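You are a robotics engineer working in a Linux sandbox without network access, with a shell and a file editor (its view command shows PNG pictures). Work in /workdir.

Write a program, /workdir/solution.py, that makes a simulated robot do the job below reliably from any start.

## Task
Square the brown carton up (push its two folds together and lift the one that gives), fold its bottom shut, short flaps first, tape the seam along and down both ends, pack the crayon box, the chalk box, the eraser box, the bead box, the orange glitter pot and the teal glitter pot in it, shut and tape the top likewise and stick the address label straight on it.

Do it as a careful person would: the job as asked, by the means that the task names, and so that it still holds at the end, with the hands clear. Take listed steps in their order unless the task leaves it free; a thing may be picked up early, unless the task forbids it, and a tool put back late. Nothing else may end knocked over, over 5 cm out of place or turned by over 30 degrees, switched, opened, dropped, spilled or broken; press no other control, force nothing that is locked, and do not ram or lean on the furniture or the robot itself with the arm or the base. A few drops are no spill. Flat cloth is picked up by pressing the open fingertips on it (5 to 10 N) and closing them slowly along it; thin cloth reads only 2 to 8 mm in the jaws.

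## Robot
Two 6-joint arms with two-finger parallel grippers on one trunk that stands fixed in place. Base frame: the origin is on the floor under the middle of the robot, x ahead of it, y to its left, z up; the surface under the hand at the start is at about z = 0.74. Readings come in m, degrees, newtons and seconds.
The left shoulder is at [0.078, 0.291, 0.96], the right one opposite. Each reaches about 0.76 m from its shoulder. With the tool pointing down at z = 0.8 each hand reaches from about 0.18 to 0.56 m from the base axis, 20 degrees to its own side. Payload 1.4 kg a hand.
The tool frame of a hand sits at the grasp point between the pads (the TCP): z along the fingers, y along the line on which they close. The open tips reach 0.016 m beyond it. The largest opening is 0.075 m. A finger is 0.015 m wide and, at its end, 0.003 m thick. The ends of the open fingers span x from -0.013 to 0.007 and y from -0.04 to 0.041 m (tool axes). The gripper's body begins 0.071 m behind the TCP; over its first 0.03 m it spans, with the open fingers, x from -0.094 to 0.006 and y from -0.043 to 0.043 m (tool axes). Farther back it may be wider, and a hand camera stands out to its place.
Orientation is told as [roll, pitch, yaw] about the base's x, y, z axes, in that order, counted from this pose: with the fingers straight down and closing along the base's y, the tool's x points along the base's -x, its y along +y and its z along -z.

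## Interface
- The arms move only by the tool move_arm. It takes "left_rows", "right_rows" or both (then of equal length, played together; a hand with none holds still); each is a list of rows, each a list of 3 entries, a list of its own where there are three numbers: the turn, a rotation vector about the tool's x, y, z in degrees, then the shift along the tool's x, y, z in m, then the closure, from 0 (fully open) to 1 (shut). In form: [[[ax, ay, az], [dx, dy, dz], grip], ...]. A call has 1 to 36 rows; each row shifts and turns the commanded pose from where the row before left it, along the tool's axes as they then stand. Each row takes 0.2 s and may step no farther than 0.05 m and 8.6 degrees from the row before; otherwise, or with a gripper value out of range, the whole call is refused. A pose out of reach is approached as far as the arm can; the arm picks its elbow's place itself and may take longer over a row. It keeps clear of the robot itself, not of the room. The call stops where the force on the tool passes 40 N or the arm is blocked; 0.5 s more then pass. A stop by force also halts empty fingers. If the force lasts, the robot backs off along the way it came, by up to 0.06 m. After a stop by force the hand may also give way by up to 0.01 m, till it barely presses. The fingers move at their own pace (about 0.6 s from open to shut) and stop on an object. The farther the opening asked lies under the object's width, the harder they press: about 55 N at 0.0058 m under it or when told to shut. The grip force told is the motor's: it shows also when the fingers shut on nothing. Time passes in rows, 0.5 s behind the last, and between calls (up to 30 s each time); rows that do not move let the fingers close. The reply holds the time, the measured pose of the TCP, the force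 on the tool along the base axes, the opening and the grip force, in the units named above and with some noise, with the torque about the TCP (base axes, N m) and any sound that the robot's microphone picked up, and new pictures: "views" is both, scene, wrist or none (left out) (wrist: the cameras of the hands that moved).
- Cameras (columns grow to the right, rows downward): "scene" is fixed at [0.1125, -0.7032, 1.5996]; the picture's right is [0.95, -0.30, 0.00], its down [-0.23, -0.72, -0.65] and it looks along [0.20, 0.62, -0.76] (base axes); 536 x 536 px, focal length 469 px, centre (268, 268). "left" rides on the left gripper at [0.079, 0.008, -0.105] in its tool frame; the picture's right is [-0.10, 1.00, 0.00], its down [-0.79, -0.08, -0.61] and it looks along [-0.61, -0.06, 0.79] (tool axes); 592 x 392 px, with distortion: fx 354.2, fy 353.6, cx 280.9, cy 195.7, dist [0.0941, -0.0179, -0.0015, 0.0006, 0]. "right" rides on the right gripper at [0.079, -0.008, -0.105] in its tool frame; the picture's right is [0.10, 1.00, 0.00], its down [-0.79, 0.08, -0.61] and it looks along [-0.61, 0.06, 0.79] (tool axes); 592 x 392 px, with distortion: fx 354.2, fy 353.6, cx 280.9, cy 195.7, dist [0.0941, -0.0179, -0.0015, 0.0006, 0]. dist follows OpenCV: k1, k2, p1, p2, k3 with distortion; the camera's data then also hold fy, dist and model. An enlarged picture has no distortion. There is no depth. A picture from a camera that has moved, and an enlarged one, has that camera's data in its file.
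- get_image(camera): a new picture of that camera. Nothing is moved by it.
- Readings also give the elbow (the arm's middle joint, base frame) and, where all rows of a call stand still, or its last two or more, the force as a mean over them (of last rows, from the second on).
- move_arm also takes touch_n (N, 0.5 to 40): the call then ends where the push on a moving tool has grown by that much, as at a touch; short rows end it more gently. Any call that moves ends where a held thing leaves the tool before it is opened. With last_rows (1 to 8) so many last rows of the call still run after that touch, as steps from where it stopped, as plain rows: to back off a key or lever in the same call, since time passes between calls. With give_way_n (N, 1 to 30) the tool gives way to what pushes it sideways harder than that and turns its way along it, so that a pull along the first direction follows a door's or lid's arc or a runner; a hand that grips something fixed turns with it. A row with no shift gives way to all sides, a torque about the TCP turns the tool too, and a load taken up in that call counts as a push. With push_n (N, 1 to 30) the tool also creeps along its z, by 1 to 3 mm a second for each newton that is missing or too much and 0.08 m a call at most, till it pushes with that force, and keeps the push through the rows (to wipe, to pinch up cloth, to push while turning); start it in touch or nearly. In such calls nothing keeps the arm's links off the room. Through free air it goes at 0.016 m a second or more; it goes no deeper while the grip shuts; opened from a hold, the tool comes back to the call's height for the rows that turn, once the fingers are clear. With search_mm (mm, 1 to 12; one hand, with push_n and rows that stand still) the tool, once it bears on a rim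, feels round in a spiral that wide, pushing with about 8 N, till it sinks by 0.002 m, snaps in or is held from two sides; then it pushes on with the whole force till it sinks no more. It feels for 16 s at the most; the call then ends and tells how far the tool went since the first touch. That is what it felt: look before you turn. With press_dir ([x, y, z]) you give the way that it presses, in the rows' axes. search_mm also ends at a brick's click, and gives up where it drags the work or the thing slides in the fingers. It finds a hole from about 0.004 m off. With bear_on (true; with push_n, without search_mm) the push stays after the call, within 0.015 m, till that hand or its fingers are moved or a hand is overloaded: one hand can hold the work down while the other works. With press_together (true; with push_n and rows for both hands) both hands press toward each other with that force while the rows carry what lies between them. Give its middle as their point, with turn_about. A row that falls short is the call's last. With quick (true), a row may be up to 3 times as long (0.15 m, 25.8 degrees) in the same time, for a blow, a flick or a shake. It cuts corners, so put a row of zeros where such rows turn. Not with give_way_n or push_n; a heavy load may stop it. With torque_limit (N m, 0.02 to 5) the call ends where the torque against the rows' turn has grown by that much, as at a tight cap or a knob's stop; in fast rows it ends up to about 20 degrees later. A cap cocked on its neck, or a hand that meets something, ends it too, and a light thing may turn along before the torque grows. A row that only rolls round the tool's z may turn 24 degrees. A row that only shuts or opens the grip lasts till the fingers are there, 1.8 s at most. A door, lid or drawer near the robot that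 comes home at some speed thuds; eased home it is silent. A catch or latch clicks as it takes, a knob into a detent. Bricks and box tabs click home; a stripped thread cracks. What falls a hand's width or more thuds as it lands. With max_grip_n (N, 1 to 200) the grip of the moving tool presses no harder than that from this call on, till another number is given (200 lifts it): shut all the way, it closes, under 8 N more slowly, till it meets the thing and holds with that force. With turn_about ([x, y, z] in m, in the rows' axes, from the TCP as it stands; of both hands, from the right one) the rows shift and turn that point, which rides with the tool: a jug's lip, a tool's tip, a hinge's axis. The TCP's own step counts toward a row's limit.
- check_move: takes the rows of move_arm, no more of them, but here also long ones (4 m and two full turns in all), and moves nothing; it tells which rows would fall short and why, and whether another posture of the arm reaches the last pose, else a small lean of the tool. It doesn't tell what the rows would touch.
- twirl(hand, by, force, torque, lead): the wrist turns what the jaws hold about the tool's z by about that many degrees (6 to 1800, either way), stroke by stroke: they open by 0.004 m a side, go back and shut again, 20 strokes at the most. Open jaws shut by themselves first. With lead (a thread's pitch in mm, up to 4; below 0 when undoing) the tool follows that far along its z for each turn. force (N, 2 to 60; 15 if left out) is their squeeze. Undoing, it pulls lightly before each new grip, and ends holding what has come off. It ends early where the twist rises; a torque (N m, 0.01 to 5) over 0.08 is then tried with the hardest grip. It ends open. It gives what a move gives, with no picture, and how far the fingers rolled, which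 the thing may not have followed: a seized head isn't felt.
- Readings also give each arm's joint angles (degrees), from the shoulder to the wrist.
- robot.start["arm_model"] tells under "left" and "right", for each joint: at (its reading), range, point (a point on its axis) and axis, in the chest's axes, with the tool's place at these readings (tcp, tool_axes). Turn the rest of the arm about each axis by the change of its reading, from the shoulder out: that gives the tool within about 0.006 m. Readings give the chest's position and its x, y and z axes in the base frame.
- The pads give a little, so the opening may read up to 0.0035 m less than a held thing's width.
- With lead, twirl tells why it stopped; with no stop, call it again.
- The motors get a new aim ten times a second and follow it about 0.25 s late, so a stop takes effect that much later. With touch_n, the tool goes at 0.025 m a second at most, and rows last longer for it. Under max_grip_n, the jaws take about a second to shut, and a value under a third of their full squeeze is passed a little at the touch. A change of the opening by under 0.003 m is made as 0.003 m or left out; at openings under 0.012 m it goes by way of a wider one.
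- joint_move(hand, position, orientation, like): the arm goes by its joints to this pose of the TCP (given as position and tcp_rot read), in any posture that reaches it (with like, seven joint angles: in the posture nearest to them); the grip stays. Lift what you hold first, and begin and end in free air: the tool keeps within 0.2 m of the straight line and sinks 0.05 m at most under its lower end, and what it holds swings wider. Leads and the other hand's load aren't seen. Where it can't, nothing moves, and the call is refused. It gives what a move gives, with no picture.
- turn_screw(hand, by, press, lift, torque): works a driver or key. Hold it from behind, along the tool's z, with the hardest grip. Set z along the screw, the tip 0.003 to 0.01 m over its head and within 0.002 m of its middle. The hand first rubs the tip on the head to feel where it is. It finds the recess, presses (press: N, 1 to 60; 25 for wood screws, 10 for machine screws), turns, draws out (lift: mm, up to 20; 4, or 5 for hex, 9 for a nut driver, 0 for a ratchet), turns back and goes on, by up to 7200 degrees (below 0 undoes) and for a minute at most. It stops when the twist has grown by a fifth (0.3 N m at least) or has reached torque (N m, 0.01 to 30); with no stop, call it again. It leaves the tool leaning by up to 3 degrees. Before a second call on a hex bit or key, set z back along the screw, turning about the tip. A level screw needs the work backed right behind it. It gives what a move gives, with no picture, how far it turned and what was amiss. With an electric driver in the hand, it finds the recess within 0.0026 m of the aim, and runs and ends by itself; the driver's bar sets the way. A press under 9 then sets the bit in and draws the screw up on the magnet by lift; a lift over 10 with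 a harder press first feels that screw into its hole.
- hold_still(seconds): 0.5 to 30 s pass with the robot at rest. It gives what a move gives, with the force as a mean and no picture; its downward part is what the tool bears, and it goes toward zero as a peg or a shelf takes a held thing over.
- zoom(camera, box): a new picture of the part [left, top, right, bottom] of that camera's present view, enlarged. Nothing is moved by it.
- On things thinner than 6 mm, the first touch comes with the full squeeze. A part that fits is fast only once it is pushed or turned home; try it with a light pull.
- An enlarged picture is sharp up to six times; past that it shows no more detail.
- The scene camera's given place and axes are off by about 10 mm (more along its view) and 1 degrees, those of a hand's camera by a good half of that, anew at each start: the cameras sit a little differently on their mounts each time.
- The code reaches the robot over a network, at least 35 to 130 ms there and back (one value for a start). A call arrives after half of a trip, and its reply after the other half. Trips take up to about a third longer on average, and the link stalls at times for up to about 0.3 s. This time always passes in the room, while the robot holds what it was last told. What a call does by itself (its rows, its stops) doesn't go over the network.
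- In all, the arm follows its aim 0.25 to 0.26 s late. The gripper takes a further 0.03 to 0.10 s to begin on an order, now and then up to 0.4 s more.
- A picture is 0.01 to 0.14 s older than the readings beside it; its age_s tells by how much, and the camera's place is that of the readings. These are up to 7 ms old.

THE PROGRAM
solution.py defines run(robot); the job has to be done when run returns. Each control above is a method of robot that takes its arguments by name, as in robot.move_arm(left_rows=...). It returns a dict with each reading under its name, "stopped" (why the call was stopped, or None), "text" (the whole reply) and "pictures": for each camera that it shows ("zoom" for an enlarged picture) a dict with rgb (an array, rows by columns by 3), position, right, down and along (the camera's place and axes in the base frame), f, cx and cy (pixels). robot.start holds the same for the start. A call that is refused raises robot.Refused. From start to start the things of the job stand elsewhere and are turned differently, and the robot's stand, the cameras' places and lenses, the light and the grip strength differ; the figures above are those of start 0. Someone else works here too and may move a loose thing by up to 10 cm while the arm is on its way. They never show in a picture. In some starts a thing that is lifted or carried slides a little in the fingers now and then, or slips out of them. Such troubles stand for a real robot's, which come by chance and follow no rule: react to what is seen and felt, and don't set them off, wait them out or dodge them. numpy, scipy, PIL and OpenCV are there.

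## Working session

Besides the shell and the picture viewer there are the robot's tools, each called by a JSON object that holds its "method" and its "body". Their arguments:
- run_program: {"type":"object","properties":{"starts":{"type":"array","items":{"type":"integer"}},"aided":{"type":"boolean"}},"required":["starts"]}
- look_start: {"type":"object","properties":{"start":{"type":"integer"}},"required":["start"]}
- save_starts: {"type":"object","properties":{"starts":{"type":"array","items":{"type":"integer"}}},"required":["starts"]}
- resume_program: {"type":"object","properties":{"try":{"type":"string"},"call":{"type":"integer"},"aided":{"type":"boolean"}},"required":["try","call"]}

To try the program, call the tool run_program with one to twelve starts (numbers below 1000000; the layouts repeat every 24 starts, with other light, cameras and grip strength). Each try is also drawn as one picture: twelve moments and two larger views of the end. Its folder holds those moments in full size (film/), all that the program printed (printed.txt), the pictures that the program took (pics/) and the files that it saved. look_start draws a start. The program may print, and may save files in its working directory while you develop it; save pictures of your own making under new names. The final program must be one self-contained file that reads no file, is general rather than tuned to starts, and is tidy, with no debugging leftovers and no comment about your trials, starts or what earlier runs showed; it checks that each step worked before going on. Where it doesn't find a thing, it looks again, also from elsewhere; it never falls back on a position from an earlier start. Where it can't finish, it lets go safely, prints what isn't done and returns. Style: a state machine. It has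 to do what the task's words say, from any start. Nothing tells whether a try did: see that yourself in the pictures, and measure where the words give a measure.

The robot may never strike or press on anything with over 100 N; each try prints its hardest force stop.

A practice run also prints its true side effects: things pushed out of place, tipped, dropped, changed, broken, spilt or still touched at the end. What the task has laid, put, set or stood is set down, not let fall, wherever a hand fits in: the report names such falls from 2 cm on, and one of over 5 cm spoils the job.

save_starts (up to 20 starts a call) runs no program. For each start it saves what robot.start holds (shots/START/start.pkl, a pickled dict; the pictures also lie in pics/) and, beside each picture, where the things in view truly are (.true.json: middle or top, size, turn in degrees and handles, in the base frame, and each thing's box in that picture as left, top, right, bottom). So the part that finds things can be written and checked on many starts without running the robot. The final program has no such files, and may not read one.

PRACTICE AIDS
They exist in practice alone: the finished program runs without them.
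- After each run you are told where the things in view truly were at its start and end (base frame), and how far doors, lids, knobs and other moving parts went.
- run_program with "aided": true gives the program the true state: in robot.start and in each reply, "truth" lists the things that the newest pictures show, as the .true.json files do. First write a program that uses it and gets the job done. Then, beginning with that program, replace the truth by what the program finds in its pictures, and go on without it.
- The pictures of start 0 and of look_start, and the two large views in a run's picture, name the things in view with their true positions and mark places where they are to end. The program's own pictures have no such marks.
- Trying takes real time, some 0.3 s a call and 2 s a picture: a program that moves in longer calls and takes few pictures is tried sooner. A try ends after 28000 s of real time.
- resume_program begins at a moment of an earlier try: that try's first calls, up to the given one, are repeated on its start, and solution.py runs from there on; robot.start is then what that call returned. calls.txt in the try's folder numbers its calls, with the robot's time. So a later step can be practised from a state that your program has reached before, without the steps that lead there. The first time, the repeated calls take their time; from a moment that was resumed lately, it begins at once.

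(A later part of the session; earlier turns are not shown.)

```bash
cd /workdir && cat src/h_job.py
```

```text
# ---------------------------------------------------------------- laying out the work

def work_spot(card, on_table):
    """The carton as it is to stand: in easy reach, well on the table and clear of the card."""
    def cost(carton):
        return abs(carton.pose.p[0] - .47) + 10 * (max(.11 - on_table(carton.pose.p), 0) + max(.04 - gap(carton.hull, [card]), 0))

    return min((standing(x, -.05 - .5 * max(x - .47, 0), -37) for x in np.arange(.43, .531, .005)), key=cost)


def work_zones(carton, beside=.14):
    """What must be free round the carton, for the hands and for the gun."""
    ground = level(*carton.pose.p[:2], TABLE, carton.pose.yaw)
    return [block(ground, (-.2, -.14, 0), (.15, beside, .06)), block(ground, (-.2, -.04, 0), (.22, .04, .06))]


def squaring_room(body, flat, work):
    squaring = Squaring(body, flat)
    return min(squaring.room, StandingUp(body, "left", LEFT, squaring.lying(60), work._replace(corner=60)).room)


def squaring_spot(body, flat, work):
    """The place nearest to the flat carton where it can be squared and stood up."""
    places = [level(x, y, TABLE, yaw) for x in (.43, .45, .47, .49) for y in (0, .04, .08, .12) for yaw in (-100, -90, -80)]
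    places = [place for place in places if gap(moved(FLAT, place), [body.things["card"]]) > .015]
    places.sort(key=lambda place: norm(place.p - flat.p) + .002 * abs(wrap(place.yaw - flat.yaw)))
    rooms = []
    for place in [flat] + places:
        rooms.append(squaring_room(body, place, work))
        if rooms[-1] > (8 if place is flat else 11):
            break
    log("  squaring rooms", ints(rooms))
    return ([flat] + places)[int(np.argmax(rooms))]


# ---------------------------------------------------------------- the job

ANY_CARD = block(BASE, (.6, -.45, .7), (1.2, .4, 1.04))
SQUARE, LABEL_ON, GUN_BACK = "square the carton up", "stick the label on", "put the tape gun back"
SHUT_END = {end: f"fold the {end} shut and tape it" for end in ("bottom", "top")}
PACK = {name: f"pack the {name}" for name in GOODS}


class Job:
    """The state machine. Each state does one step, checks it and names the next state.

    After trouble the hands let go and draw back, and the state begins again with a new look."""

    TRIES = {"make_room": 16, "place_flat": 14, "square": 8, "stand_up": 10, "true_up": 6, "crease": 8, "centre": 12, "turn": 10, "pack": 12,
             "label": 8}
    AFTER_TROUBLE = {"square": "stand_up", "true_up": "stand_up", "fold": "review", "tape": "review", "check_tape": "review",
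                     "lean": "review", "pack": "centre"}

    def __init__(self, robot):
        self.body = Body(robot)
        self.eyes = Eyes(self.body)
        self.state, self.visits = "find_carton", Counter()
        self.todo = [SQUARE, SHUT_END["bottom"], *PACK.values(), SHUT_END["top"], LABEL_ON]
        self.flat = self.flat_goal = self.outcomes = self.carton = self.work = None
        self.gun_home = self.gun_rest = self.gun_grip = self.in_hand = self.labelling = None

    def step(self):
        self.visits[self.state] += 1
        if self.visits[self.state] > self.TRIES.get(self.state, 5):
            print(f"{self.state}: giving up")
            self.state = "return_gun" if GUN_BACK in self.todo and self.state != "return_gun" else None
            return
        try:
            self.state = getattr(self, self.state)()
        except Exception as trouble:
            print(f"{self.state}: {trouble}"); log("TROUBLE", self.state, trouble, where(trouble))
            self.state = self.AFTER_TROUBLE.get(self.state, self.state)
            self.recover()

    def recover(self):
        for _ in range(3):
            try:
                return self.let_go()
            except Exception as trouble:
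                print(f"letting go: {trouble}"); log("TROUBLE", "let_go", trouble, where(trouble))

    def let_go(self):
        """Put down what is held, stop pressing, and draw the hands back."""
        body = self.body
        if "gun" not in body.things and self.gun_rest is not None and holds_gun(body):
            self.lay_gun(self.gun_rest)
        if body.left.held is not None and body.left.width > .02:
            self.put_aside()
        for hand, arm in body.arms.items():
            arm.carry()
            body.move(**{hand: [FREE] + [closure(arm.width + .02)] * 3 * arm.pinching}, max_grip_n=200)
        for hand in HANDS:
            body.leave(hand)
        body.park(*HANDS)

    def done(self, step):
        if step in self.todo:
            self.todo.remove(step)
            self.visits.clear()

    @property
    def end(self):
        """The end of the carton that is being shut."""
        return "bottom" if SHUT_END["bottom"] in self.todo else "top"

    def see_carton(self, *guesses, **doubt):
        guesses, doubt["board"] = guesses or [self.carton], LABELLED_BOARD if self.labelling else BOARD
        carton = self.eyes.carton(guesses, **doubt) or self.eyes.carton(guesses, **{**doubt, "spread": .05, "turn": 20})
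        if carton is None:
            raise Trouble("the carton is not as expected")
        self.carton = carton
        return carton

    # -------------------------------------------------------------- getting ready

    def find_carton(self):
        body = self.body
        body.move(left=0.0, right=0.0)
        body.things["card"] = ANY_CARD
        self.flat = self.eyes.flat()
        self.eyes.seek("card")
        return "calibrate"

    def calibrate(self):
        body, sightings = self.body, {}
        for hand, arm in body.arms.items():
            sightings[hand] = []
            for pose in calibration_poses(body, hand, self.flat, 11):
                body.travel(hand, pose)
                body.wait(.5)
                camera = body.picture(hand)
                edges = aligned_on_flat(camera, self.flat)
                if edges is not None:
                    sightings[hand].append(Sighting(arm.q - WIND_UP * arm.strain, camera, edges))
            body.park(hand)
        before, self.flat = self.flat, self.eyes.flat(self.flat)
        camera = body.look(self.flat.p, .28)
        edges = aligned_on_flat(camera, self.flat)
        if not near(before, self.flat, .005, 1.5) or edges is None or min(map(len, sightings.values())) < 6:
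            return "calibrate"
        self.flat, misfits = calibrate(body, self.flat, sightings, [Sighting(None, camera, edges)]); log("calibrated", {h: len(s) for h, s in sightings.items()}, np.round(misfits, 1), self.flat.p, self.flat.yaw)
        return "survey"

    def survey(self):
        body, eyes = self.body, self.eyes
        body.table = TABLE_MIDDLE
        missing = eyes.seek("card", "gun", "feeder", *GOODS)
        if missing:
            raise Trouble("not to be seen: " + ", ".join(missing))
        self.work = work_spot(body.things["card"], eyes.on_table)
        self.flat = eyes.flat(self.flat)
        self.flat_goal = squaring_spot(body, self.flat, self.work); log("  work", self.work.pose.p, "flat", self.flat.p, round(self.flat.yaw), "->", self.flat_goal.p, round(self.flat_goal.yaw))
        return "shift_gun"

    def zones(self, beside=.14):
        """What must be kept free for the steps to come."""
        zones = work_zones(self.work, beside)
        if SQUARE in self.todo:
            zones += [moved(FLAT, frame) for frame in sliding_way(self.flat, self.flat_goal, FLAT, self.body.things["card"])]
            zones.append(block(self.flat_goal, (-.265, -.09, 0), (.225, .11, .06)))
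        return zones

    def fetch_gun(self, grip=None):
        """Take the gun up in this grip, or in the plain one that reaches it."""
        body, eyes = self.body, self.eyes
        for _ in range(4):
            gun = eyes.places["gun"] if "gun" in body.things else eyes.find("gun")
            chosen = grip or plain_grip(body, gun)
            over_gun(body, gun, chosen)
            if eyes.confirm("gun", "right") and take_gun(body, eyes.places["gun"], chosen):
                return chosen
            body.right.carry()
        raise Trouble("the tape gun could not be taken")

    def lay_gun(self, place):
        lay_gun(self.body, place)
        self.eyes.note("gun", place)
        if not self.eyes.confirm("gun", "right"):
            raise Trouble("the tape gun does not lie where it was put")

    def shift_gun(self):
        """Lay the gun out of the way, and turned so that it can be taken for taping."""
        body, eyes = self.body, self.eyes
        self.gun_grip = self.fetch_gun()
        self.gun_rest = eyes.places["gun"]
        if self.gun_home is None:
            self.gun_home = eyes.places["gun"]
            self.todo.append(GUN_BACK)
        self.gun_rest = gun_rest(body, self.gun_grip, self.zones() + body.surroundings, eyes.on_table)
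        self.lay_gun(self.gun_rest)
        body.park("right")
        return "make_room"

    def take(self, name, to_pack):
        """Look at one of the goods closely and take it up; tell whether the jaws hold it."""
        body, eyes = self.body, self.eyes
        body.travel("left", body.lookout("left", eyes.places[name].p, .2), 0)
        if not eyes.confirm(name, "left"):
            return False
        place = eyes.places[name]
        grip, room = best_grip(body, name, place, to_pack)
        if room < 4:
            if not to_pack:
                eyes.note(name, draw_in(body, name, place))
            return False
        over_good(body, name, place, grip)
        if eyes.gone(name, "left"):
            return False
        self.in_hand = name
        if not pick(body, name, place, grip):
            raise Trouble(f"the {name} is not held")
        return True

    def put_aside(self):
        body, good = self.body, GOODS[self.in_hand]
        spots = grid((.27, .18), (.6, .56), .02, TABLE).reshape(-1, 3)
        gaps = np.min([distance_to(zone, spots) for zone in self.zones(.17)] + [self.eyes.on_table(spots)], 0)
        place = set_aside(body, self.in_hand, spots[gaps > good.size[0] / 2 + .025, :2])
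        self.eyes.note(self.in_hand, place)

    def make_room(self):
        """Move the goods that lie in the way of the work."""
        for name in GOODS:
            if name not in self.body.things:
                self.eyes.find(name)
            if gap(self.body.things[name], self.zones(.17)) < .008:
                if self.take(name, False):
                    self.put_aside()
                return "make_room"
        self.body.park("left")
        return "place_flat"

    # -------------------------------------------------------------- opening the carton

    def place_flat(self):
        body = self.body
        self.flat = self.eyes.flat(self.flat)
        if near(self.flat, self.flat_goal, .01, 4) or squaring_room(body, self.flat, self.work) > 8:
            return "square"
        way = sliding_way(self.flat, self.flat_goal, FLAT, body.things["card"])
        self.flat = slide(body, way, FLAT, FLAT_PRESSES)
        body.things["carton"] = moved(FLAT, self.flat)
        body.park(*HANDS)
        return "place_flat"

    def square(self):
        body = self.body
        squaring = Squaring(body, self.flat)
        width, force = ((.012, 18), (.015, 21), (.009, 21))[(self.visits["square"] - 1) % 3]
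        self.outcomes = [squaring.lying(60), squaring.lying(35, -.16), squaring.lying(4, -.18)]
        squaring.reach(width)
        if not near(self.eyes.flat(self.flat), self.flat, .006, 2) or not squaring.pop(force):
            return "place_flat"
        body.things["carton"] = self.outcomes[0]
        squaring.open(); dbg("opened")
        return "stand_up"

    def stand_up(self):
        body = self.body
        body.park("right")
        tube = self.see_carton(*self.outcomes, spread=.025, shear=14)
        if not 15 < tube.corner < 165:
            return "place_flat"
        if tube.pose.R[2, 2] < .5:
            self.carton = self.work._replace(corner=tube.corner)
            self.outcomes = [self.carton, tube, *toppled(self.carton)]
            max((StandingUp(body, hand, LEFT, tube, self.carton) for hand in HANDS), key=lambda plan: min(plan.room, 3)).stand()
        return "true_up"

    def true_up(self):
        """Bring the tube to its spot and square it, with the far flap leaned in as a brace."""
        carton = self.see_carton(spread=.02, turn=10, shear=12)
        lean_far_flap(self.body, carton, truing_shapes(carton, self.work)); dbg("trued")
        self.carton = self.work.folded([FAR], 25)
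        self.body.park("left")
        return "crease"

    def crease(self):
        body, carton = self.body, self.see_carton(shear=10, bend=(6, 15, 6, 6))
        if carton.upper[FAR] < 10 or abs(carton.corner - 90) > 16 or not near(carton.pose, self.work.pose, .03, 10):
            return "true_up"
        if carton.upper[FAR] > 42 and abs(carton.corner - 90) < 9:
            self.done(SQUARE)
            return "centre"
        crease_far_flap(body, carton); dbg("creased")
        self.carton = body.things["carton"] = carton.folded([FAR], 60)._replace(corner=90.0)
        body.park("right")
        return "crease"

    # -------------------------------------------------------------- shutting and taping an end

    def fold(self):
        folding = Folding(self.body, self.eyes, self.carton._replace(corner=90.0))
        if self.carton.upper[LEFT] < 30:
            folding.short_flaps()
        folding.left_flap()
        self.carton = folding.right_flap()
        return "tape"

    def see_flaps(self):
        """See from all sides how the upper flaps stand; tell whether they are shut."""
        self.carton = self.carton._replace(upper=(70.0, 70.0, 25.0, 45.0))
        carton = self.see_carton(views=3, spread=.025, turn=10, shear=4, bend=(25,) * 4)
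        if min(carton.upper[RIGHT:]) > 78:
            self.carton = carton._replace(upper=SHUT)
        return self.carton.upper == SHUT

    def review(self):
        return "check_tape" if self.see_flaps() else "centre"

    def tape(self):
        body = self.body
        if not body.left.force.any():
            self.carton = hold_shut(body, self.eyes, self.carton)
        self.fetch_gun(REVERSED)
        carton = self.see_carton(spread=.008, turn=3, bend=(0, 0, 15, 15))
        if min(carton.upper) < 78:
            raise Trouble("the flaps are not shut")
        carton = self.carton = carton._replace(upper=SHUT)
        taping = Taping(body, carton)
        taping.begin(); dbg("begun")
        taping.hold_down(carton); dbg("held")
        taping.finish(); dbg("cut")
        self.lay_gun(self.gun_rest)
        body.move(left=[FREE, body.left.aimed.shifted(.04 * Z)])
        body.park(*HANDS)
        return "check_tape"

    def check_tape(self):
        if self.eyes.tape_missing(self.see_carton(bend=(0,) * 4)):
            self.see_flaps()
            return "centre"
        end = self.end
        self.done(SHUT_END[end])
        return "turn" if end == "bottom" else "label"

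    def turn(self):
        """Tip the carton from its open flaps onto its end, and from there stand it on its bottom."""
        body = self.body
        carton = self.carton = self.eyes.posture(self.carton)
        if carton.pose.R[2, 2] < .5:
            self.carton = standing(*self.work.pose.p[:2], self.work.pose.yaw, lower=SHUT)
            StandingUp(body, "right", FAR, carton, self.carton).stand()
        elif carton.lower == SHUT:
            if not near(carton.pose, self.work.pose, .01, 3.5):
                self.slide_carton(self.work.pose)
            return "centre"
        elif near(carton.pose, self.work.pose, .03, 12):
            self.carton = postures(carton)[1]
            tip_over(body, carton)
        else:
            self.slide_carton(self.work.pose)
        body.park(*HANDS)
        return "turn"

    def slide_carton(self, goal):
        """Slide the carton toward a place, or turn it on the spot if it is mainly turned from it."""
        body, carton = self.body, self.carton
        turn = wrap(goal.yaw - carton.pose.yaw)
        turning = norm((goal.p - carton.pose.p)[:2]) < min(.018, .003 * abs(turn))
        goal = level(*(carton.pose if turning else goal).p[:2], carton.pose.p[2], goal.yaw)
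        shape = moved(carton.hull, carton.pose.inverse())
        way = sliding_way(carton.pose, goal, shape, body.things["card"])
        pose = slide(body, way, shape, couples(np.sign(turn)) if turning else CARTON_CLAMPS)
        self.carton = body.things["carton"] = carton._replace(pose=pose)
        self.see_carton(bend=(6 * (carton.upper != SHUT),) * 4)

    def centre(self):
        if not near(self.carton.pose, self.work.pose, .018, 5.5):
            self.slide_carton(self.work.pose)
            return "centre"
        if self.end == "top" and set(PACK.values()) & set(self.todo):
            return "pack"
        if self.carton.upper == SHUT:
            return "tape"
        return "lean" if self.carton.upper[FAR] < 10 else "fold"

    def pack(self):
        body, eyes = self.body, self.eyes
        body.park("right")
        name = next(name for name, step in PACK.items() if step in self.todo)
        if name not in body.things and eyes.seek(name):
            if not eyes.in_carton(name, self.carton):
                raise Trouble(f"the {name} is not to be seen")
            self.done(PACK[name])
            return "centre"
        to_pack = best_grip(body, name, eyes.places[name], True)[1] > 6
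        if not self.take(name, to_pack):
            return "pack"
        if not to_pack:
            self.put_aside()
            return "pack"
        put_in(body, self.carton, name)
        if eyes.in_carton(name, self.carton) or eyes.seek(name):
            self.done(PACK[name])
        self.see_carton(spread=.006, turn=3); inside_view(self)
        return "centre"

    def lean(self):
        self.body.park("left")
        lean_far_flap(self.body, self.carton)
        self.carton = self.carton.folded([FAR], 25)
        self.body.park("right")
        self.see_carton(bend=(6, 15, 6, 6))
        return "centre"

    # -------------------------------------------------------------- the label, and clearing up

    def label(self):
        body, eyes = self.body, self.eyes
        if self.labelling and self.labelling.taken:
            return "stick_label"
        self.see_carton(bend=(0,) * 4)
        body.travel("right", body.lookout("right", eyes.places["feeder"].shifted(.075 * Z).p, .25))
        if not eyes.confirm("feeder", "right"):
            return "label"
        elsewhere = labelling_spots(body.things["card"], eyes.on_table) if self.visits["label"] < 4 else []
        labelling = Labelling(body, eyes.places["feeder"].shifted(.075 * Z), self.carton, elsewhere)
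        if labelling.carton is not self.carton:
            self.slide_carton(labelling.carton.pose)
            body.park("left")
            return "label"
        self.labelling = labelling
        labelling.take(); label_view(self, self.labelling, "taken")
        return "stick_label"

    def stick_label(self):
        labelling = self.labelling
        if not labelling.taken:
            return "smooth_label"
        labelling.bring(); label_view(self, labelling, "laid")
        for _ in range(3):
            laid = self.eyes.label(labelling.place, LAYING[2])
            if laid is None:
                self.labelling = None
                return "label"
            if laid.contrast < 1.3 or near(laid.found, labelling.place, .02, 4) or not labelling.correct(laid.found):
                break
        labelling.stick()
        return "smooth_label"

    def see_label(self):
        """The label on the lid, and whether it lies straight and in its place."""
        before = self.labelling.carton.pose
        place = self.see_carton(bend=(0,) * 4).pose @ before.inverse() @ self.labelling.place
        label = self.eyes.label(place)
        if label is None:
            raise Trouble("the label is not on the lid")
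        return label.found, near(label.found, place, .03, 10)

    def smooth_label(self):
        label, _ = self.see_label()
        smooth(self.body, self.carton, label)
        self.body.park(*HANDS)
        _, straight = self.see_label(); label_view(self, self.labelling, "smoothed")
        if straight:
            self.done(LABEL_ON)
        return "return_gun"

    def return_gun(self):
        body, carton = self.body, self.see_carton(bend=(0,) * 4)

        def in_the_way(shift):
            hull = Block(carton.hull.pose.shifted(shift), carton.hull.half)
            room = min(1000 * gun_room(self.gun_home, [hull]), grip_rooms(body, [self.gun_home], [self.gun_grip], [hull])[0] + 4)
            return room < (22 if shift.any() else 10) - 15 * (grip_rooms(body, [self.gun_home], [self.gun_grip])[0] < 18)

        shift = next(y * Y for y in np.arange(0, .3, .01) if y > .28 or not in_the_way(y * Y))
        if shift.any():
            self.slide_carton(carton.pose.shifted(shift))
            return "return_gun"
        self.fetch_gun(self.gun_grip)
        self.lay_gun(self.gun_home)
        body.park(*HANDS)
        self.done(GUN_BACK)
        return None


def run(robot):
    job = Job(robot)
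    while job.state:
        job.step()
    print("Not done: " + "; ".join(job.todo) if job.todo else "The carton is packed, taped and labelled.")
```

```bash
cd /workdir && cat src/g3_tape.py; cat dev/y1.py dev/y5.py dev/b.sh
```

```text
# ---------------------------------------------------------------- the tape gun
#
# The gun's frame: x toward its nose, z up from the plate that it lies on. To tape, the hand must hold the
# handle with its camera toward the nose, which the wrist only manages once the gun has been laid askew.

ROLLER, ROLLER_RADIUS = vec(.143, -.05, .029), .012
GUN_BALLS = vec((.137, -.051, .014, .014), (.137, -.051, .042, .014), (.105, -.035, .028, .028), (.032, .009, .028, .056),
                (-.06, -.017, .029, .016), (-.1, -.017, .029, .016), (-.142, -.017, .029, .016))
GUN_FEET = vec((-.03, -.02, 0), (.05, .03, 0), (.06, -.04, 0))
LEG = .042


def gun_grip(tilt, turn=0):
    return tip_at(vec(-.055, -.017, .005), rot(Y, -tilt) @ rot(Z, turn) @ DOWN)


REVERSED = gun_grip(10, 180)


def gun_room(gun, obstacles):
    return min((distance_to(box, gun @ GUN_BALLS[:, :3]) - GUN_BALLS[:, 3]).min() for box in obstacles)


def grip_rooms(body, places, grips, obstacles=()):
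    """For each place of the gun, the least room that the hand has for taking it in these grips."""
    return body.easiest("right", [[(place @ grip).shifted(up * Z) for grip in grips for up in (0, .07)] for place in places],
                        obstacles, width=.05)


def plain_grip(body, gun):
    """The most upright grip that reaches the gun where it lies."""
    grips = [gun_grip(tilt) for tilt in (10, 16, 22, 28)]
    return max(grips, key=lambda grip: min(grip_rooms(body, [gun], [grip])[0], 8))


def gun_rest(body, grip, obstacles, on_table):
    """A free place where the gun can be laid down in this grip and taken up in the reversed one."""
    places = [level(x, y, TABLE, yaw) for x in np.arange(.21, .6, .015) for y in np.arange(-.63, -.1, .015)
              for yaw in (*range(-100, -20, 5), *range(20, 111, 5))]
    places = [place for place in places if on_table(place @ GUN_FEET).min() > .005]
    places = [place for place, room in zip(places, grip_rooms(body, places, [grip, REVERSED])) if room > 6]
    balls = np.array([place @ GUN_BALLS[:, :3] for place in places])
    gaps = np.min([(distance_to(box, balls) - GUN_BALLS[:, 3]).min(1) for box in obstacles], 0)
    rooms = grip_rooms(body, places, [grip, REVERSED], obstacles)
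    footing = np.array([min(on_table(place @ GUN_FEET).min(), .04) for place in places])
    best = np.argmax(np.minimum(1000 * gaps, 30) + np.minimum(rooms, 20) + 250 * footing - 30 * ((gaps < .008) | (rooms < 6)))
    log("  gun rest", places[best].p, round(places[best].yaw), round(1000 * gaps[best]), round(rooms[best]), round(1000 * footing[best]))
    return places[best]


def over_gun(body, gun, grip):
    body.approach("right", (gun @ grip).shifted(.07 * Z), closure(.05), 0)


def holds_gun(body):
    return .014 < body.right.width < .028


def take_gun(body, gun, grip):
    """From above the gun, take it up; tell whether the jaws hold its handle."""
    pose, arm = gun @ grip, body.right
    body.move(right=pose.shifted(.025 * Z))
    body.settle("right")
    body.move(right=pose, speed=.05)
    body.settle("right", tries=1)
    body.move(right=[1, 1, 1, 1], max_grip_n=200); arms("gun", ["right"])
    if not holds_gun(body):
        body.move(right=[closure(.05)] * 3 + [pose.shifted(.07 * Z)])
        return False
    del body.things["gun"]
    arm.carry(arm.pose.inverse() @ gun, GUN_BALLS, 4.3, vec(.02, 0, .028))
    body.move(right=pose.shifted(.07 * Z), speed=.08)
    return holds_gun(body)


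def lay_gun(body, gun):
    arm = body.right
    pose = gun @ arm.held.inverse()
    body.travel("right", pose.shifted(.07 * Z))
    body.move(right=pose.shifted(.015 * Z), speed=.1)
    body.settle("right")
    body.move(right=pose, speed=.04)
    arm.carry()
    body.move(right=[pose] + [closure(.05)] * 3 + [pose.shifted(.07 * Z)], speed=.1)


class Taping:
    """The gun's way over a shut carton. In the seam's frame x runs from the far end to the near end and z is
    the height over the lid; the gun leans into the way that it goes."""

    def __init__(self, body, carton):
        self.body, self.arm = body, body.right
        self.seam = carton.pose @ level(0, 0, HINGE_HEIGHT[LEFT] + SKIN, 180)
        self.trim = np.zeros(3)
        self.arm.presses_at = self.arm.held @ ROLLER

    def pose(self, x, z, lean):
        R = np.column_stack([-sin(lean) * X - cos(lean) * Z, sin(lean) * Z - cos(lean) * X, Y])
        return self.seam @ Pose(vec(x, 0, z) + self.trim - R @ ROLLER, R) @ self.arm.held.inverse()

    @property
    def roller(self):
        return self.seam.local(self.arm.pose @ self.arm.presses_at)

    def roll(self, x, z, lean, push_x=0.0, push_z=0.0):
        """Go to a place, pressing. What the soft arm falls short of it across the push is added next time."""
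        push = vec(push_x, 0, push_z)
        self.body.move(right=(self.pose(x, z, lean), self.seam.R @ push), speed=.05)
        short = vec(x, 0, z) - self.roller
        self.trim = np.clip(self.trim + .6 * (short - dot(short, unit(push)) * unit(push)), -.025, .025)
        log("  #%d" % self.body.robot.calls, ints(vec(1000 * x, 1000 * z, lean, push_x, push_z)), ints(1000 * self.roller), "trim", ints(1000 * self.trim))
        if .005 - END < self.roller[0] < END - .02 and self.roller[2] < -.005:
            raise Trouble("the carton has given way to the gun")

    def begin(self):
        """Up the far wall, over its edge and on until the roller holds both flaps.

        The soft arm springs ahead from the edge. So the push turns downward as soon as the roller is up on it."""
        wall = -END - ROLLER_RADIUS
        self.body.approach("right", self.pose(wall - .03, -LEG, -15), None, 0)
        self.body.move(right=self.pose(wall - .014, -LEG, -15), speed=.05)
        self.body.settle("right")
        self.trim[2], self.body.heard = .008, ""
        self.roll(wall, -LEG, -15, 3)
        wall = self.roller[0]
        for z in (-LEG, -.031, -.022, -.015):
            self.roll(wall, z, -15, 5)
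        if "rip" not in self.body.heard:
            raise Trouble("the tape does not unwind")
        climbed = rounded = 0
        while True:
            x, _, z = self.roller
            wall = x if z < -.004 else wall
            if x > wall + .014:
                break
            if climbed + rounded > 24:
                raise Trouble("the roller does not get over the edge")
            if x < wall + .0095:
                self.roll(wall, min(.003 * climbed - .011, z + .012, .024), -15, max(.4 * climbed - 2, 2))
                climbed += 1
            else:
                self.trim[::2] = 0
                self.roll(x + .003, max(z, .004), -15, min(2 + .6 * rounded, 6), -1 - .2 * rounded)
                rounded += 1
        self.trim[::2] = 0
        for x in np.linspace(max(x - .008, wall + .02), -.02, 5):
            self.roll(x, ROLLER_RADIUS, 25 + 250 * x, 0, -6)
            if self.roller[2] < -.005:
                raise Trouble("the roller has not got over the edge")

    def finish(self):
        """Along the seam, over the near edge and down the wall, ever harder until tape is heard to unwind there.

        Then tip the blade into the tape."""
        for x in (.01, .045, .075, END - .01):
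            self.roll(x, ROLLER_RADIUS, 25 + 250 * x, 0, -6)
        top = self.roller[2]
        for _ in range(12):
            x, _, z = self.roller
            if z < top - ROLLER_RADIUS - .005:
                break
            round_edge = np.degrees(np.arccos(np.clip(1 - (top - z - .002) / ROLLER_RADIUS, 0, 1)))
            ahead = min(round_edge + 20, 90)
            self.roll(x + .007 * cos(ahead), z - .007 * sin(ahead), 52, -3 * sin(round_edge), -3 * cos(round_edge))
        wall, self.trim[0] = self.roller[0], 0
        self.roll(wall, min(-.015, self.roller[2]), 52, -9)
        if self.roller[2] > -LEG / 2:
            self.body.heard = ""
        for push in (9, 12, 15):
            for z in (-.03, -LEG):
                self.roll(wall, z, 52, -push)
            if "rip" in self.body.heard:
                break
        for lean in (38, 25):
            self.roll(wall, -LEG, lean, -7)
        self.body.move(right=[(self.pose(wall + .035, -.04, 25), FREE), self.pose(wall + .04, .05, 25)], speed=.08)

    def hold_down(self, carton):
        """Move the left hand from the seam to the left flap, to hold the carton against the gun."""
        ways = stack([self.pose(*key) for key in ((-.02, .012, 20), (.04, .012, 35), (.09, .012, 48), (.12, .01, 52), (.12, -LEG, 52),
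                                                  (.16, .05, 25))])
        put_finger(self.body, "left", [self.seam @ vec(0, -.06, .002)], carton, 18, self.arm.angles(ways))
SNAPS = True
def experiment(job, body):
    drive(job, (), 12)
SNAPS = True
def experiment(job, body):
    if job.state == 'centre' and near(job.carton.pose, job.work.pose, .018, 5.5): job.step()
    drive(job, {'centre': ('fold', 'pack', 'tape', 'lean'), 'fold': ('tape',), 'make_room': ('place_flat',), 'turn': ('centre',), 'tape': ('turn', 'label')}.get(job.state, ()), 2)
#!/bin/bash
# usage: dev/b.sh experiment.py [RUNDIR/CALL ...] ; builds solution.py with the dev harness and these checkpoints (chosen by the clock)
cd /workdir; cat src/*.py > tmp/lib.py; cat src/*.py dev/devlib.py "$1" > solution.py; shift
echo "RESUME = {}" >> solution.py
for c in "$@"; do d=runs/${c%/*}; n=${c#*/}; f=$(ls -t $d/ck_$(printf %04d $n)_* | tail -1); t=$(awk -v n=$n '$1==n{print $2}' $d/calls.txt)
echo "RESUME[$t] = '$(base64 -w0 $f)'" >> solution.py; echo "resume: $f at $t"; done
python3 -m py_compile solution.py
```

```bash
cd /workdir && cat src/g6_label.py; cat dev/t201.py; cat dev/devlib.py
```

```text
# ---------------------------------------------------------------- the label
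#
# The label's frame: x from the end that stands out of the feeder to the other, z up.

LABEL = vec(.114, .076)
LABEL_HEIGHT, FREE_LENGTH = TABLE + .075, .101
LAYING = (48, 38, 28, 18, 10)


def feeder_under(label):
    return block(label, (-.033, -.06, -.075), (.085, .06, -.001))


def label_place(carton):
    return carton.pose @ level(0, -.028, HINGE_HEIGHT[LEFT] + SKIN, 0)


def labelling_spots(card, on_table):
    """Places for the shut carton that give the right arm more room to lay the label level."""
    cartons = [standing(x, y, yaw, upper=SHUT, lower=SHUT) for x in (.44, .475, .51) for y in (.03, .1) for yaw in (-37, -20)]
    return [carton for carton in cartons if on_table(carton.pose.p) > .11 and gap(carton.hull, [card]) > .03]


def put_finger(body, hand, points, carton, force, partners):
    """Press shut fingertips on the lid at the first of these points; give tool axes that suit them all."""
    arm = body.arms[hand]
    R = body.attitude(hand, [points[0] + .03 * Z, *points[::-1]], [TABLE_TOP] + body.surroundings,
                      [[carton.hull]] * (len(points) + 1), partners)
    if arm.force.any():
        body.move(**{hand: [FREE, arm.aimed.shifted(.04 * Z)]}, speed=.08)
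    body.approach(hand, tip_at(points[0] + .025 * Z, R), 1, 0)
    body.move(**{hand: [tip_at(points[0], R), -force * Z]}, speed=.05)
    return R


class Labelling:
    """The right hand pinches the label's free end, draws it off, and lays it from its other end on.

    The pinch has a bearing in the label's plane and one or the other finger on top. The hand cannot be
    held level, so the held end is pitched and twisted, at the feeder and over the lid, as far as needed.
    A twisted label lands askew, so the plan may choose one of the other places for the carton."""

    def __init__(self, body, label, carton, elsewhere=()):
        self.body, self.label, self.taken = body, label, False
        self.others = [TABLE_TOP] + [thing for name, thing in body.things.items() if name not in ("carton", "feeder")]
        bends, picks = [(pitch, twist) for pitch in (0, 10, 20, 30, 40) for twist in (0, 10, 20, 30, 38)], {}
        for pinch in [(bearing, flip) for bearing in range(-100, 101, 10) for flip in (1, -1)]:
            rooms = body.easiest("right", [self.drawing(pinch, *bend) for bend in bends], self.others + [carton.hull],
                                 width=.02, touched=[feeder_under(label)])
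            costs = crowding(rooms[:, None], 14) + [.01 * pitch ** 2 + .02 * twist ** 2 for pitch, twist in bends]
            if rooms[costs.argmin()] > -3:
                picks[pinch] = costs.min(), bends[costs.argmin()]
        plans = [self.plan(picks, carton, 0)]
        if plans[0][0] > 70:
            plans += [self.plan(picks, other, 60) for other in elsewhere]
        cost, self.carton, pinch, lay = min(plans, key=lambda plan: plan[0])
        if pinch is None:
            raise Trouble("the label is out of reach")
        log("  label", ints([min(plan[0], 999) for plan in plans]), ints(1000 * self.carton.pose.p[:2]), round(self.carton.pose.yaw), pinch, picks[pinch][1], lay)
        self.way = self.drawing(pinch, *picks[pinch][1])
        self.choose(pinch, *lay)

    def plan(self, picks, carton, extra):
        """The cost, the carton, the pinch and the bend of the best way to lay the label with the carton standing so."""
        body, self.carton = self.body, carton
        bends = [(turn, pitch, twist) for turn in (0, 180) for pitch in (10, 20, 30, 40) for twist in (0, 5, 10, 15, 22, 28)]
        steep, plans = ATTITUDES[ATTITUDES[:, 2, 2] < -.6][::2], [(np.inf, carton, None, None)]
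        for pinch, (cost, _) in picks.items():
            ways = [[self.choose(pinch, *bend).pose(LAYING[0], .012), self.pose(LAYING[-1]), self.off(.03)] for bend in bends]
            rooms = body.easiest("right", ways, self.others + [feeder_under(self.label)], width=.01, touched=[carton.hull])
            costs = crowding(rooms[:, None], 14) + [.04 * (pitch - 30) ** 2 + .3 * twist ** 2 for _, pitch, twist in bends]
            if rooms[costs.argmin()] > -3:
                self.choose(pinch, *bends[costs.argmin()])
                pin = body.ease("left", tip_at(self.pin, steep), width=0, touched=[carton.hull],
                                partner=body.right.angles(self.pose(LAYING[-1]))).max()
                plans.append((extra + cost + costs.min() + crowding(vec(pin), 16), carton, pinch, bends[costs.argmin()]))
        return min(plans, key=lambda plan: plan[0])

    @staticmethod
    def holding(point, pinch, pitch, twist):
        """The hand in the label's axes, with the middle of the held end at a point."""
        bearing, flip = pinch
        R = rot(Y, pitch) @ rot(X, -np.sign(bearing) * twist) @ rot(Z, bearing) @ axes(X, y=flip * Z)
        return tip_at(point - .021 * np.clip(bearing / 40, -1, 1) * Y, R)

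    def drawing(self, pinch, pitch, twist):
        """The hand before the label, on it, and drawing it out and up."""
        on = self.holding(-.045 * X, pinch, pitch, twist)
        *way, up = [self.label @ on.shifted(by) for by in
                    (-.03 * unit(on.R[:, 2] * vec(1, 1, 0)), 0, vec(-.02, 0, .015), vec(-.005, 0, .11))]
        return way + [up.turned(rot(np.cross(up.p - self.body.right.foot, Z), 18), up @ TIP)]

    def choose(self, pinch, turn, pitch, twist):
        self.hold = pinch, pitch, twist
        self.place = self.aim = label_place(self.carton).turned(rot(Z, turn), label_place(self.carton).p)
        return self

    @property
    def pin(self):
        return self.place @ vec(.032, 0, .001) + .012 * self.carton.pose.R[:, 1]

    def pose(self, slope, above=0.0):
        """The hand while the label slopes down to its place on the lid."""
        pinch, pitch, twist = self.hold
        held = vec(LABEL[0] / 2 - FREE_LENGTH * cos(slope), 0, FREE_LENGTH * sin(slope) + above + .0003 * twist)
        return self.aim @ self.holding(held, pinch, pitch, twist)

    def off(self, distance):
        """The hand when it has slid so far off the laid label."""
        pose = self.pose(LAYING[-1])
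        return pose.shifted(distance * (unit(-pose.R[:, 2] * vec(1, 1, 0) - self.place.R[:, 0]) + .27 * Z))

    def take(self):
        """Jaws that shut hard by the feeder's edge may stop the arm, but hold the label all the same."""
        body = self.body
        before, on, *drawn = self.way
        body.approach("right", before, closure(.03), 0)
        body.move(right=on, speed=.05)
        body.settle("right")
        self.taken = True
        with suppress(Trouble):
            body.move(right=[closure(.022), closure(.014), 1, 1, 1])
        body.move(right=[1, *drawn], speed=.04)

    def bring(self):
        self.aim = self.place
        self.body.right.carry(self.holding(np.zeros(3), self.hold[0], 0, 0).inverse(), vec((.04, 0, -.02, .045), (.08, 0, -.045, .045)))
        self.body.travel("right", self.pose(LAYING[0], .05), pace=.7)
        self.body.right.carry()
        self.lower()

    def lower(self):
        """Until the far end just lies on the lid, where it does not stick yet."""
        self.body.move(right=self.pose(LAYING[0], .012), speed=.08)
        self.body.settle("right")
        self.body.move(right=[self.pose(slope) for slope in LAYING[:3]], speed=.04)
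        self.body.settle("right", tries=1)

    def correct(self, seen):
        """Lift it off again and lay it so that what is seen comes to its place; tell whether the arm can."""
        lifted, before = self.pose(LAYING[1], .012), self.aim
        self.aim = self.place @ seen.inverse() @ before
        if not near(self.aim, self.place, .04, 16) or self.body.right.room(self.pose(LAYING[0], .012), self.pose(LAYING[-1])) < 0:
            self.aim = before
            return False
        self.body.move(right=lifted, speed=.04)
        self.lower()
        return True

    def stick(self):
        body = self.body
        body.move(right=[self.pose(slope) for slope in LAYING[3:]], speed=.04)
        put_finger(body, "left", [self.pin], self.carton, 11, [body.right.q])
        self.taken = False
        body.move(right=[closure(.016)] * 3)
        body.move(right=self.off(.045), speed=.04)
        body.move(left=[FREE, body.left.aimed.shifted(.04 * Z)], speed=.08)
        body.park("left", "right")


def smooth(body, carton, label):
    """The left hand holds the carton while the right one strokes the label down, toward the robot."""
    label = label.turned(rot(Z, 180 * (label.R[:, 0] @ carton.pose.R[:, 0] < 0)), label.p)
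    strokes = [[label @ vec(x, y, .001) for x in (.048, -.08)] for y in (0, -.025, .025)]
    ends = [point for stroke in strokes for point in stroke]
    put_finger(body, "left", [carton.pose @ vec(0, .055, HINGE_HEIGHT[LEFT] + SKIN)], carton, 14,
               body.right.angles(stack([tip_at(point, pointing(60, 25)) for point in ends])))
    R = put_finger(body, "right", ends, carton, 5, [body.left.q])
    for k, (start, end) in enumerate(strokes):
        if k:
            body.move(right=[tip_at(start + .015 * Z, R), tip_at(start, R), -5 * Z], speed=.08)
        body.move(right=(tip_at(end, R), 2 * unit(end - start) - 5 * Z), speed=.06); log("   stroke", ints(1000 * label.local(body.right.tip)))
        body.move(right=(tip_at(end + .015 * Z, R), FREE), speed=.08)
    body.move(left=[FREE, body.left.aimed.shifted(.04 * Z)], speed=.08)
from off import *
import lib,sys,time
for n in map(int,sys.argv[1:]):
    job=pickle.load(open('/workdir/tmp/job%d_label.pkl'%n,'rb')); body=job.body; t=time.time()
    lib.log=lambda *a: print(n, *a[1:], end=' ')
    label=job.eyes.places['feeder'].shifted(.075*Z)
    try:
        L=Labelling(body,label,job.carton,labelling_spots(body.things['card'],lambda p: p[0]-EDGE[n]))
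        print(body.ease("right", stack([L.pose(48,.012),L.pose(10),L.off(.03)]), L.others, width=.01, touched=[L.carton.hull]).round(), '%.0fs'%(time.time()-t))
    except Trouble as e: print(n,e)

# ======== development harness
import base64, pickle, time, traceback, zlib, inspect
np.set_printoptions(precision=3, suppress=True, linewidth=220)
LOG = open('log.txt', 'w')
TROUBLES = []
def log(*a):
    if a and isinstance(a[0], str) and a[0] == 'TROUBLE':
        TROUBLES.append(a); arms('trouble'); snap('trouble', None if 'carton' in SPY.job.body.things else vec(.45, 0, .8), .35)
    print(*a, file=LOG, flush=True)
def where(e):
    return '@' + '>'.join('%s:%d' % (f.name, f.lineno) for f in traceback.extract_tb(e.__traceback__)[1:]) if isinstance(e, Trouble) else traceback.format_exc()
RESUME = None
class Spy:
    def __init__(self, robot, calls=0):
        self._r = robot; self.start = robot.start; self.Refused = robot.Refused; self.calls = calls; self.truth = {}; self.clock = robot.start.get('clock', 0); self.job = None; self.verbose = False; self.last = robot.start
        self.note(robot.start)
    def note(self, r):
        self.clock = r.get('clock', self.clock)
        for t in r.get('truth') or []:
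            self.truth[t['name']] = dict(t, call=self.calls)
        if 'left_position' in r: self.last = r
    def __getattr__(self, name):
        f = getattr(self._r, name)
        def call(**k):
            r = f(**k); self.calls += 1; self.note(r)
            extra = [l for l in r['text'].split('\n') if name not in ('zoom', 'get_image') and not l.startswith(('left_', 'right_', 'chest', 'clock', 'left joints allow', 'right joints allow', 'truth', 'stops so far'))]
            if r['stopped'] or extra: log('  #%d t%.0f %s !!' % (self.calls, self.clock, name), r['stopped'] or '', ' ; '.join(extra)[:300])
            return r
        return call
SPY = None
def arms(tag='', hands=HANDS):
    b = SPY.job.body
    log('#%d t%.0f %s' % (SPY.calls, SPY.clock, tag), ' | '.join('%s %s e%s r%s f%s w%.0f F%.0f L%s' % (h[0], ints(1000 * b.arms[h].tip), ints(1000 * (b.arms[h].tip - b.arms[h].aimed @ TIP)), ints(rotvec(b.arms[h].pose.R @ b.arms[h].aimed.R.T)), ints(b.arms[h].felt), 1000*b.arms[h].width, norm(SPY.last[h+'_wrist_force']), ints(10*b.arms[h].lead[1:4])) for h in hands))
def ints(v):
    return '(' + ','.join('%d' % round(x) for x in v) + ')'
def carton_truth():
    s = ''; T = SPY.truth
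    for n, t in sorted(T.items(), key=lambda kv: kv[0].split()[::-1]):
        if n.startswith('brown carton') and 'now' in t and t['call'] >= SPY.calls - 1:
            w = n.split()[2:]; k = w[1][0]
            if k == 'w' or abs(t['now']) > 4: s += ' %s%s:%.0f' % (dict(back='K', front='F', left='L', right='R')[w[0]], k, t['now'])
    b = T.get('brown carton inside')
    return s + (' in %s %s' % (ints(1000 * vec(*b['top'])), b.get('yaw')) if b and b['call'] >= SPY.calls - 1 else '')
def keep(c, tag='', parts=(), points=()):
    im = np.clip(c.rgb, 0, 255).astype(np.uint8)[..., ::-1].copy()
    for part in parts: cv2.polylines(im, [cv2.convexHull(np.rint(16 * np.clip(c.project(part), -2000, 3000)).astype(np.int32))], True, (255, 0, 255), 1, cv2.LINE_AA, 4)
    cv2.imwrite('s%04d_%s.jpg' % (SPY.calls, str(tag).replace(' ', '_')), im, [1, 88])
def dump(cam, tag, **more):
    d = dict(rgb=cv2.imencode('.jpg', np.clip(cam.rgb, 0, 255).astype(np.uint8), [1, 96])[1], p=cam.pose.p, R=cam.pose.R, f=cam.f, c=cam.c, dist=cam.dist, call=SPY.calls, truth=SPY.truth,
             q={h: (a.q, a.errors, a.width) for h, a in SPY.job.body.arms.items()}, **{k: pack(v) for k, v in more.items()})
    pickle.dump(d, open('d%04d_%s.pkl' % (SPY.calls, str(tag).replace(' ', '_')), 'wb'))
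def true_place(name):
    t = SPY.truth.get({'gun': 'red tape gun', 'feeder': 'address label', 'card': 'leaflet'}.get(name, name))
    if not t or 'yaw' not in t: return None, ''
    P = level(*t['centre'][:2], TABLE, t['yaw'] + (90 if name in ('feeder', 'card') else 0))
    return (P @ level(-.0965, 0, 0, 0) if name == 'card' else P), ('' if t['call'] >= SPY.calls - 2 else ' old') + (' tilt %s' % t['tilt'] if t.get('tilt', 0) > 5 and name != 'card' else '')
def seen(name, fit, cameras, guess=None, doubt=None):
    if name == 'flat':
        return log('   #%d flat' % SPY.calls, ints(1000 * fit.p[:2]), round(fit.yaw, 1))
    q = 'o%.2f c%.2f s%.2f' % fit[1:]; F = fit.found
    if name == 'carton':
        log('   #%d carton' % SPY.calls, *(() if F is None else (ints(1000 * F.pose.p), round(F.pose.yaw), 'th%.0f' % F.corner, ints(F.upper))), q, '|', carton_truth())
        for k, c in enumerate(cameras): keep(c, SPY.job.state + str(k), [] if F is None else panel_corners(F)); dump(c, SPY.job.state + str(k), guess=guess, doubt={a: b for a, b in doubt.items() if a != 'board'}, found=F)
        return
    if name == 'label':
        for c in cameras: keep(c, 'label_fit', [] if F is None else [brick((*-LABEL / 2, 0), (*LABEL / 2, 0), F)]); dump(c, 'label_fit', place=guess, found=F)
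        return log('   #%d label' % SPY.calls, *(() if F is None else (ints(1000 * guess.local(F.p)), round(wrap(F.yaw - guess.yaw), 1))), q)
    T, note = true_place(name); e = ''
    if T is not None and F is not None: e = 'err %s %d%s' % (ints(1000 * (F.p - T.p)[:2]), 0 if 'pot' in name else round(wrap(F.yaw - T.yaw, 180 if name in GOODS else 360)), note)
    log('   #%d %s' % (SPY.calls, name), *(() if F is None else (ints(1000 * F.p[:2]), round(F.yaw))), q, e)
    if SPY.job.state not in ('survey', 'find_carton') or name == 'card':
        for k, c in enumerate(cameras):
            keep(c, '%s%d' % (name, k), [] if F is None else [p for l in layers_at(LOOKS[name], F) for p in l]); dump(c, '%s%d' % (name, k), found=F)
def snap(tag='', at=None, size=.26):
    job = SPY.job; C = job.body.things.get('carton')
    c = job.body.look(C.pose.p + .03 * Z if at is None else at, size); log('   #%d %s' % (SPY.calls, tag), true_pose(), carton_truth()); keep(c, tag); return c
def true_pose():
    F = true_frame(None)
    return '' if F is None else 'T%s %d%s' % (ints(1000 * F.p), round(wrap(heading(F.R[:, 1]) - 90, 180)), '' if abs(F.R[2, 2]) > .998 else ' tilt%d' % round(np.degrees(np.arccos(abs(F.R[2, 2])))))
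SNAPS = False
def dbg(t):
    if not SNAPS: return arms(t)
    b = SPY.job.body; C = b.things.get('carton'); c = b.look(C.pose.p + .03 * Z, .26); keep(c, t); F = true_frame(None)
    if F is not None and abs(F.R[2, 2]) > .9: G = level(*F.p, wrap(heading(F.R[:, 1]) - 90 + 38, 180) - 38)
    else: G = BASE
    log('#%d %s' % (SPY.calls, t), ' | '.join('%s %s e%s r%.0f f%s w%.0f' % (h[0], ints(1000 * G.local(a.tip)), ints(1000 * (a.tip - a.aimed @ TIP) @ G.R), norm(rotvec(a.pose.R @ a.aimed.R.T)), ints(a.felt @ G.R), 1000 * a.width) for h, a in b.arms.items() if norm(a.aimed.p - b.parks[h].p) > .03), true_pose(), carton_truth())
def fitlog(tag, guess, **doubt):
    c = SPY.job.body.look(guess.pose.p + .03 * Z, .26); f = locate_carton([c], guess, **{**dict(spread=.015, turn=8, shear=10, bend=(8, 15, 8, 8)), **doubt}); F = f.found
    log('   #%d %s' % (SPY.calls, tag), ints(1000 * F.pose.p), round(F.pose.yaw), 'th%.0f' % F.corner, ints(F.upper), 'o%.2f c%.2f s%.2f' % f[1:], '|', carton_truth()); keep(c, tag, panel_corners(F)); return F
def tape_views(job, C):
    body = job.body; dump(body.look(C.pose.p + .04 * Z, .15), 'tape_top', carton=C)
    for h, x in (('left', -1), ('right', 1)):
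        c = body.view(h, C.pose @ vec(x * .11, 0, .02), .22, C.pose.R @ vec(x, 0, .5)); keep(c, 'tape_' + h); dump(c, 'tape_' + h, carton=C); body.park(h)
def inside_view(job):
    C = job.carton
    for n in GOODS:
        t = SPY.truth.get(n)
        if t and PACK[n] not in job.todo and t['call'] >= SPY.calls - 1: log('      ', n, ints(1000 * C.pose.local(t['centre'])), round(wrap(t['yaw'] - C.pose.yaw, 180)), t.get('tilt'))
    if not set(PACK.values()) & set(job.todo):
        c = job.body.view('left', C.pose.p, .3); keep(c, 'inside'); dump(c, 'inside', carton=C)
def label_view(job, A, tag):
    F = A.label if tag == 'taken' else A.place if tag == 'laid' else label_place(job.carton)
    c = job.body.look(F.p, .15); keep(c, 'label_' + tag); dump(c, 'label_' + tag, place=F, hold=A.hold); t = SPY.truth.get('address label')
    if t and t['call'] == SPY.calls: log('    label', tag, ints(1000 * F.local(vec(*t['centre']))), 'yaw %.1f' % wrap(t['yaw'] + 90 - F.yaw, 180), 'tilt', t['tilt'])
def pack(o):
    if isinstance(o, tuple) and hasattr(o, '_fields'): return ('__nt__', type(o).__name__, [pack(v) for v in o])
    if isinstance(o, dict): return {k: pack(v) for k, v in o.items()}
    if isinstance(o, list): return [pack(v) for v in o]
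    if isinstance(o, tuple): return ('__t__', [pack(v) for v in o])
    if hasattr(o, '__dict__') and type(o).__name__ in globals(): return ('__o__', type(o).__name__, pack({k: v for k, v in o.__dict__.items() if k not in ('robot', 'left', 'right') and not (k == 'body' and type(o).__name__ != 'Job')}))
    return o
def checkpoint():
    job = SPY.job; job.body.scene.rgb = np.zeros(job.body.scene.rgb.shape, np.uint8)
    open('ck_%04d_%s.pkl' % (SPY.calls, job.state), 'wb').write(zlib.compress(pickle.dumps((SPY.calls, pack(job), SPY.truth))))
    log('== %s #%d t%.0f wall %.0f' % (job.state, SPY.calls, SPY.clock, time.time() - T0))
def unpack_state(o):
    if isinstance(o, dict): return {k: unpack_state(v) for k, v in o.items()}
    if isinstance(o, list): return [unpack_state(v) for v in o]
    if isinstance(o, tuple):
        if o[0] == '__nt__': return globals()[o[1]](*unpack_state(o[2]))
        if o[0] == '__t__': return tuple(unpack_state(o[1]))
        x = object.__new__(globals()[o[1]]); x.__dict__.update(unpack_state(o[2])); return x
    return o
def begin(robot):
    global SPY, T0
    T0 = time.time()
    if RESUME:
        import os; clock = robot.start.get('clock')
        if clock is None: log('no clock', os.getcwd(), list(robot.start), robot.start['text'][:200]); m = re.search(r'clock: ([\d.]+)', robot.start['text']); clock = float(m.group(1)) if m else 0
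        calls, packed, truth = pickle.loads(zlib.decompress(base64.b64decode(RESUME[min(RESUME, key=lambda t: abs(t - clock))])))
        SPY = Spy(robot, calls); job = unpack_state(packed); body = job.eyes.body = job.body; body.robot = SPY; body.heard = ''; SPY.truth = {**truth, **SPY.truth}
        body.left, body.right = body.arms['left'], body.arms['right']; job.visits = Counter(job.visits)
        for a in body.arms.values(): a.astray = getattr(a, 'astray', False)
        if not hasattr(body, 'parks'): body.parks = {h: body.parking(h) for h in HANDS}
        if not hasattr(job, 'labelling'): job.labelling = None
        if job.labelling: job.labelling.body = body
        for n, pl in job.eyes.places.items():
            if n == 'feeder': body.things[n] = outline_of(n, pl)
        if 'left_position' in robot.start: body.read(robot.start)
    else:
        SPY = Spy(robot); job = Job(SPY)
    SPY.job = job
    return job
def drive(job, until=(), troubles=2):
    n0 = len(TROUBLES)
    seq = Counter()
    while job.state and job.state not in until and len(TROUBLES) - n0 <= troubles:
        key = (job.state, len(job.todo)); seq[key] += 1
        if seq[key] > dict(make_room=9, place_flat=6, turn=7, pack=8, crease=6, centre=7, stand_up=6, label=7).get(job.state, 4): print('loop', key); break
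        checkpoint(); job.step()
    checkpoint()
def run(robot):
    job = begin(robot)
    try:
        experiment(job, job.body)
    except Exception:
        log(traceback.format_exc()); print('failed:', traceback.format_exc()[-120:])
    log('end #%d t%.0f wall %.0f' % (SPY.calls, SPY.clock, time.time() - T0), job.todo); print('state', job.state, 'todo', len(job.todo))
def true_frame(guess):
    """The carton's true frame (z toward the bottom flaps) from the newest picture's truth."""
    T = {n[13:]: t for n, t in SPY.truth.items() if n.startswith('brown carton') and t['call'] == SPY.calls and 'centre' in t}
    walls = {'front': (-SHORT / 2 * Y, Y, .0465), 'back': (SHORT / 2 * Y, -Y, .0465), 'left': (-LONG / 2 * X, X, .0425), 'right': (LONG / 2 * X, -X, .0425)}
    a, b = [], []
    for n, t in T.items():
        w = n.split() or ['front', 'wall']; c, inw, h = walls[w[0]]
        if w[1] != 'wall': c = c + (-1 if w[1] == 'top' else 1) * Z * (h + .0375 * cos(t['now'])) + inw * .0375 * sin(t['now'])
        a.append(c); b.append(t['centre'])
    if len(a) < 3: return None
    a, b = np.array(a), np.array(b); R, _ = Rotation.align_vectors(b - b.mean(0), a - a.mean(0)); R = R.as_matrix()
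    return Pose(b.mean(0) - R @ a.mean(0), R)
```

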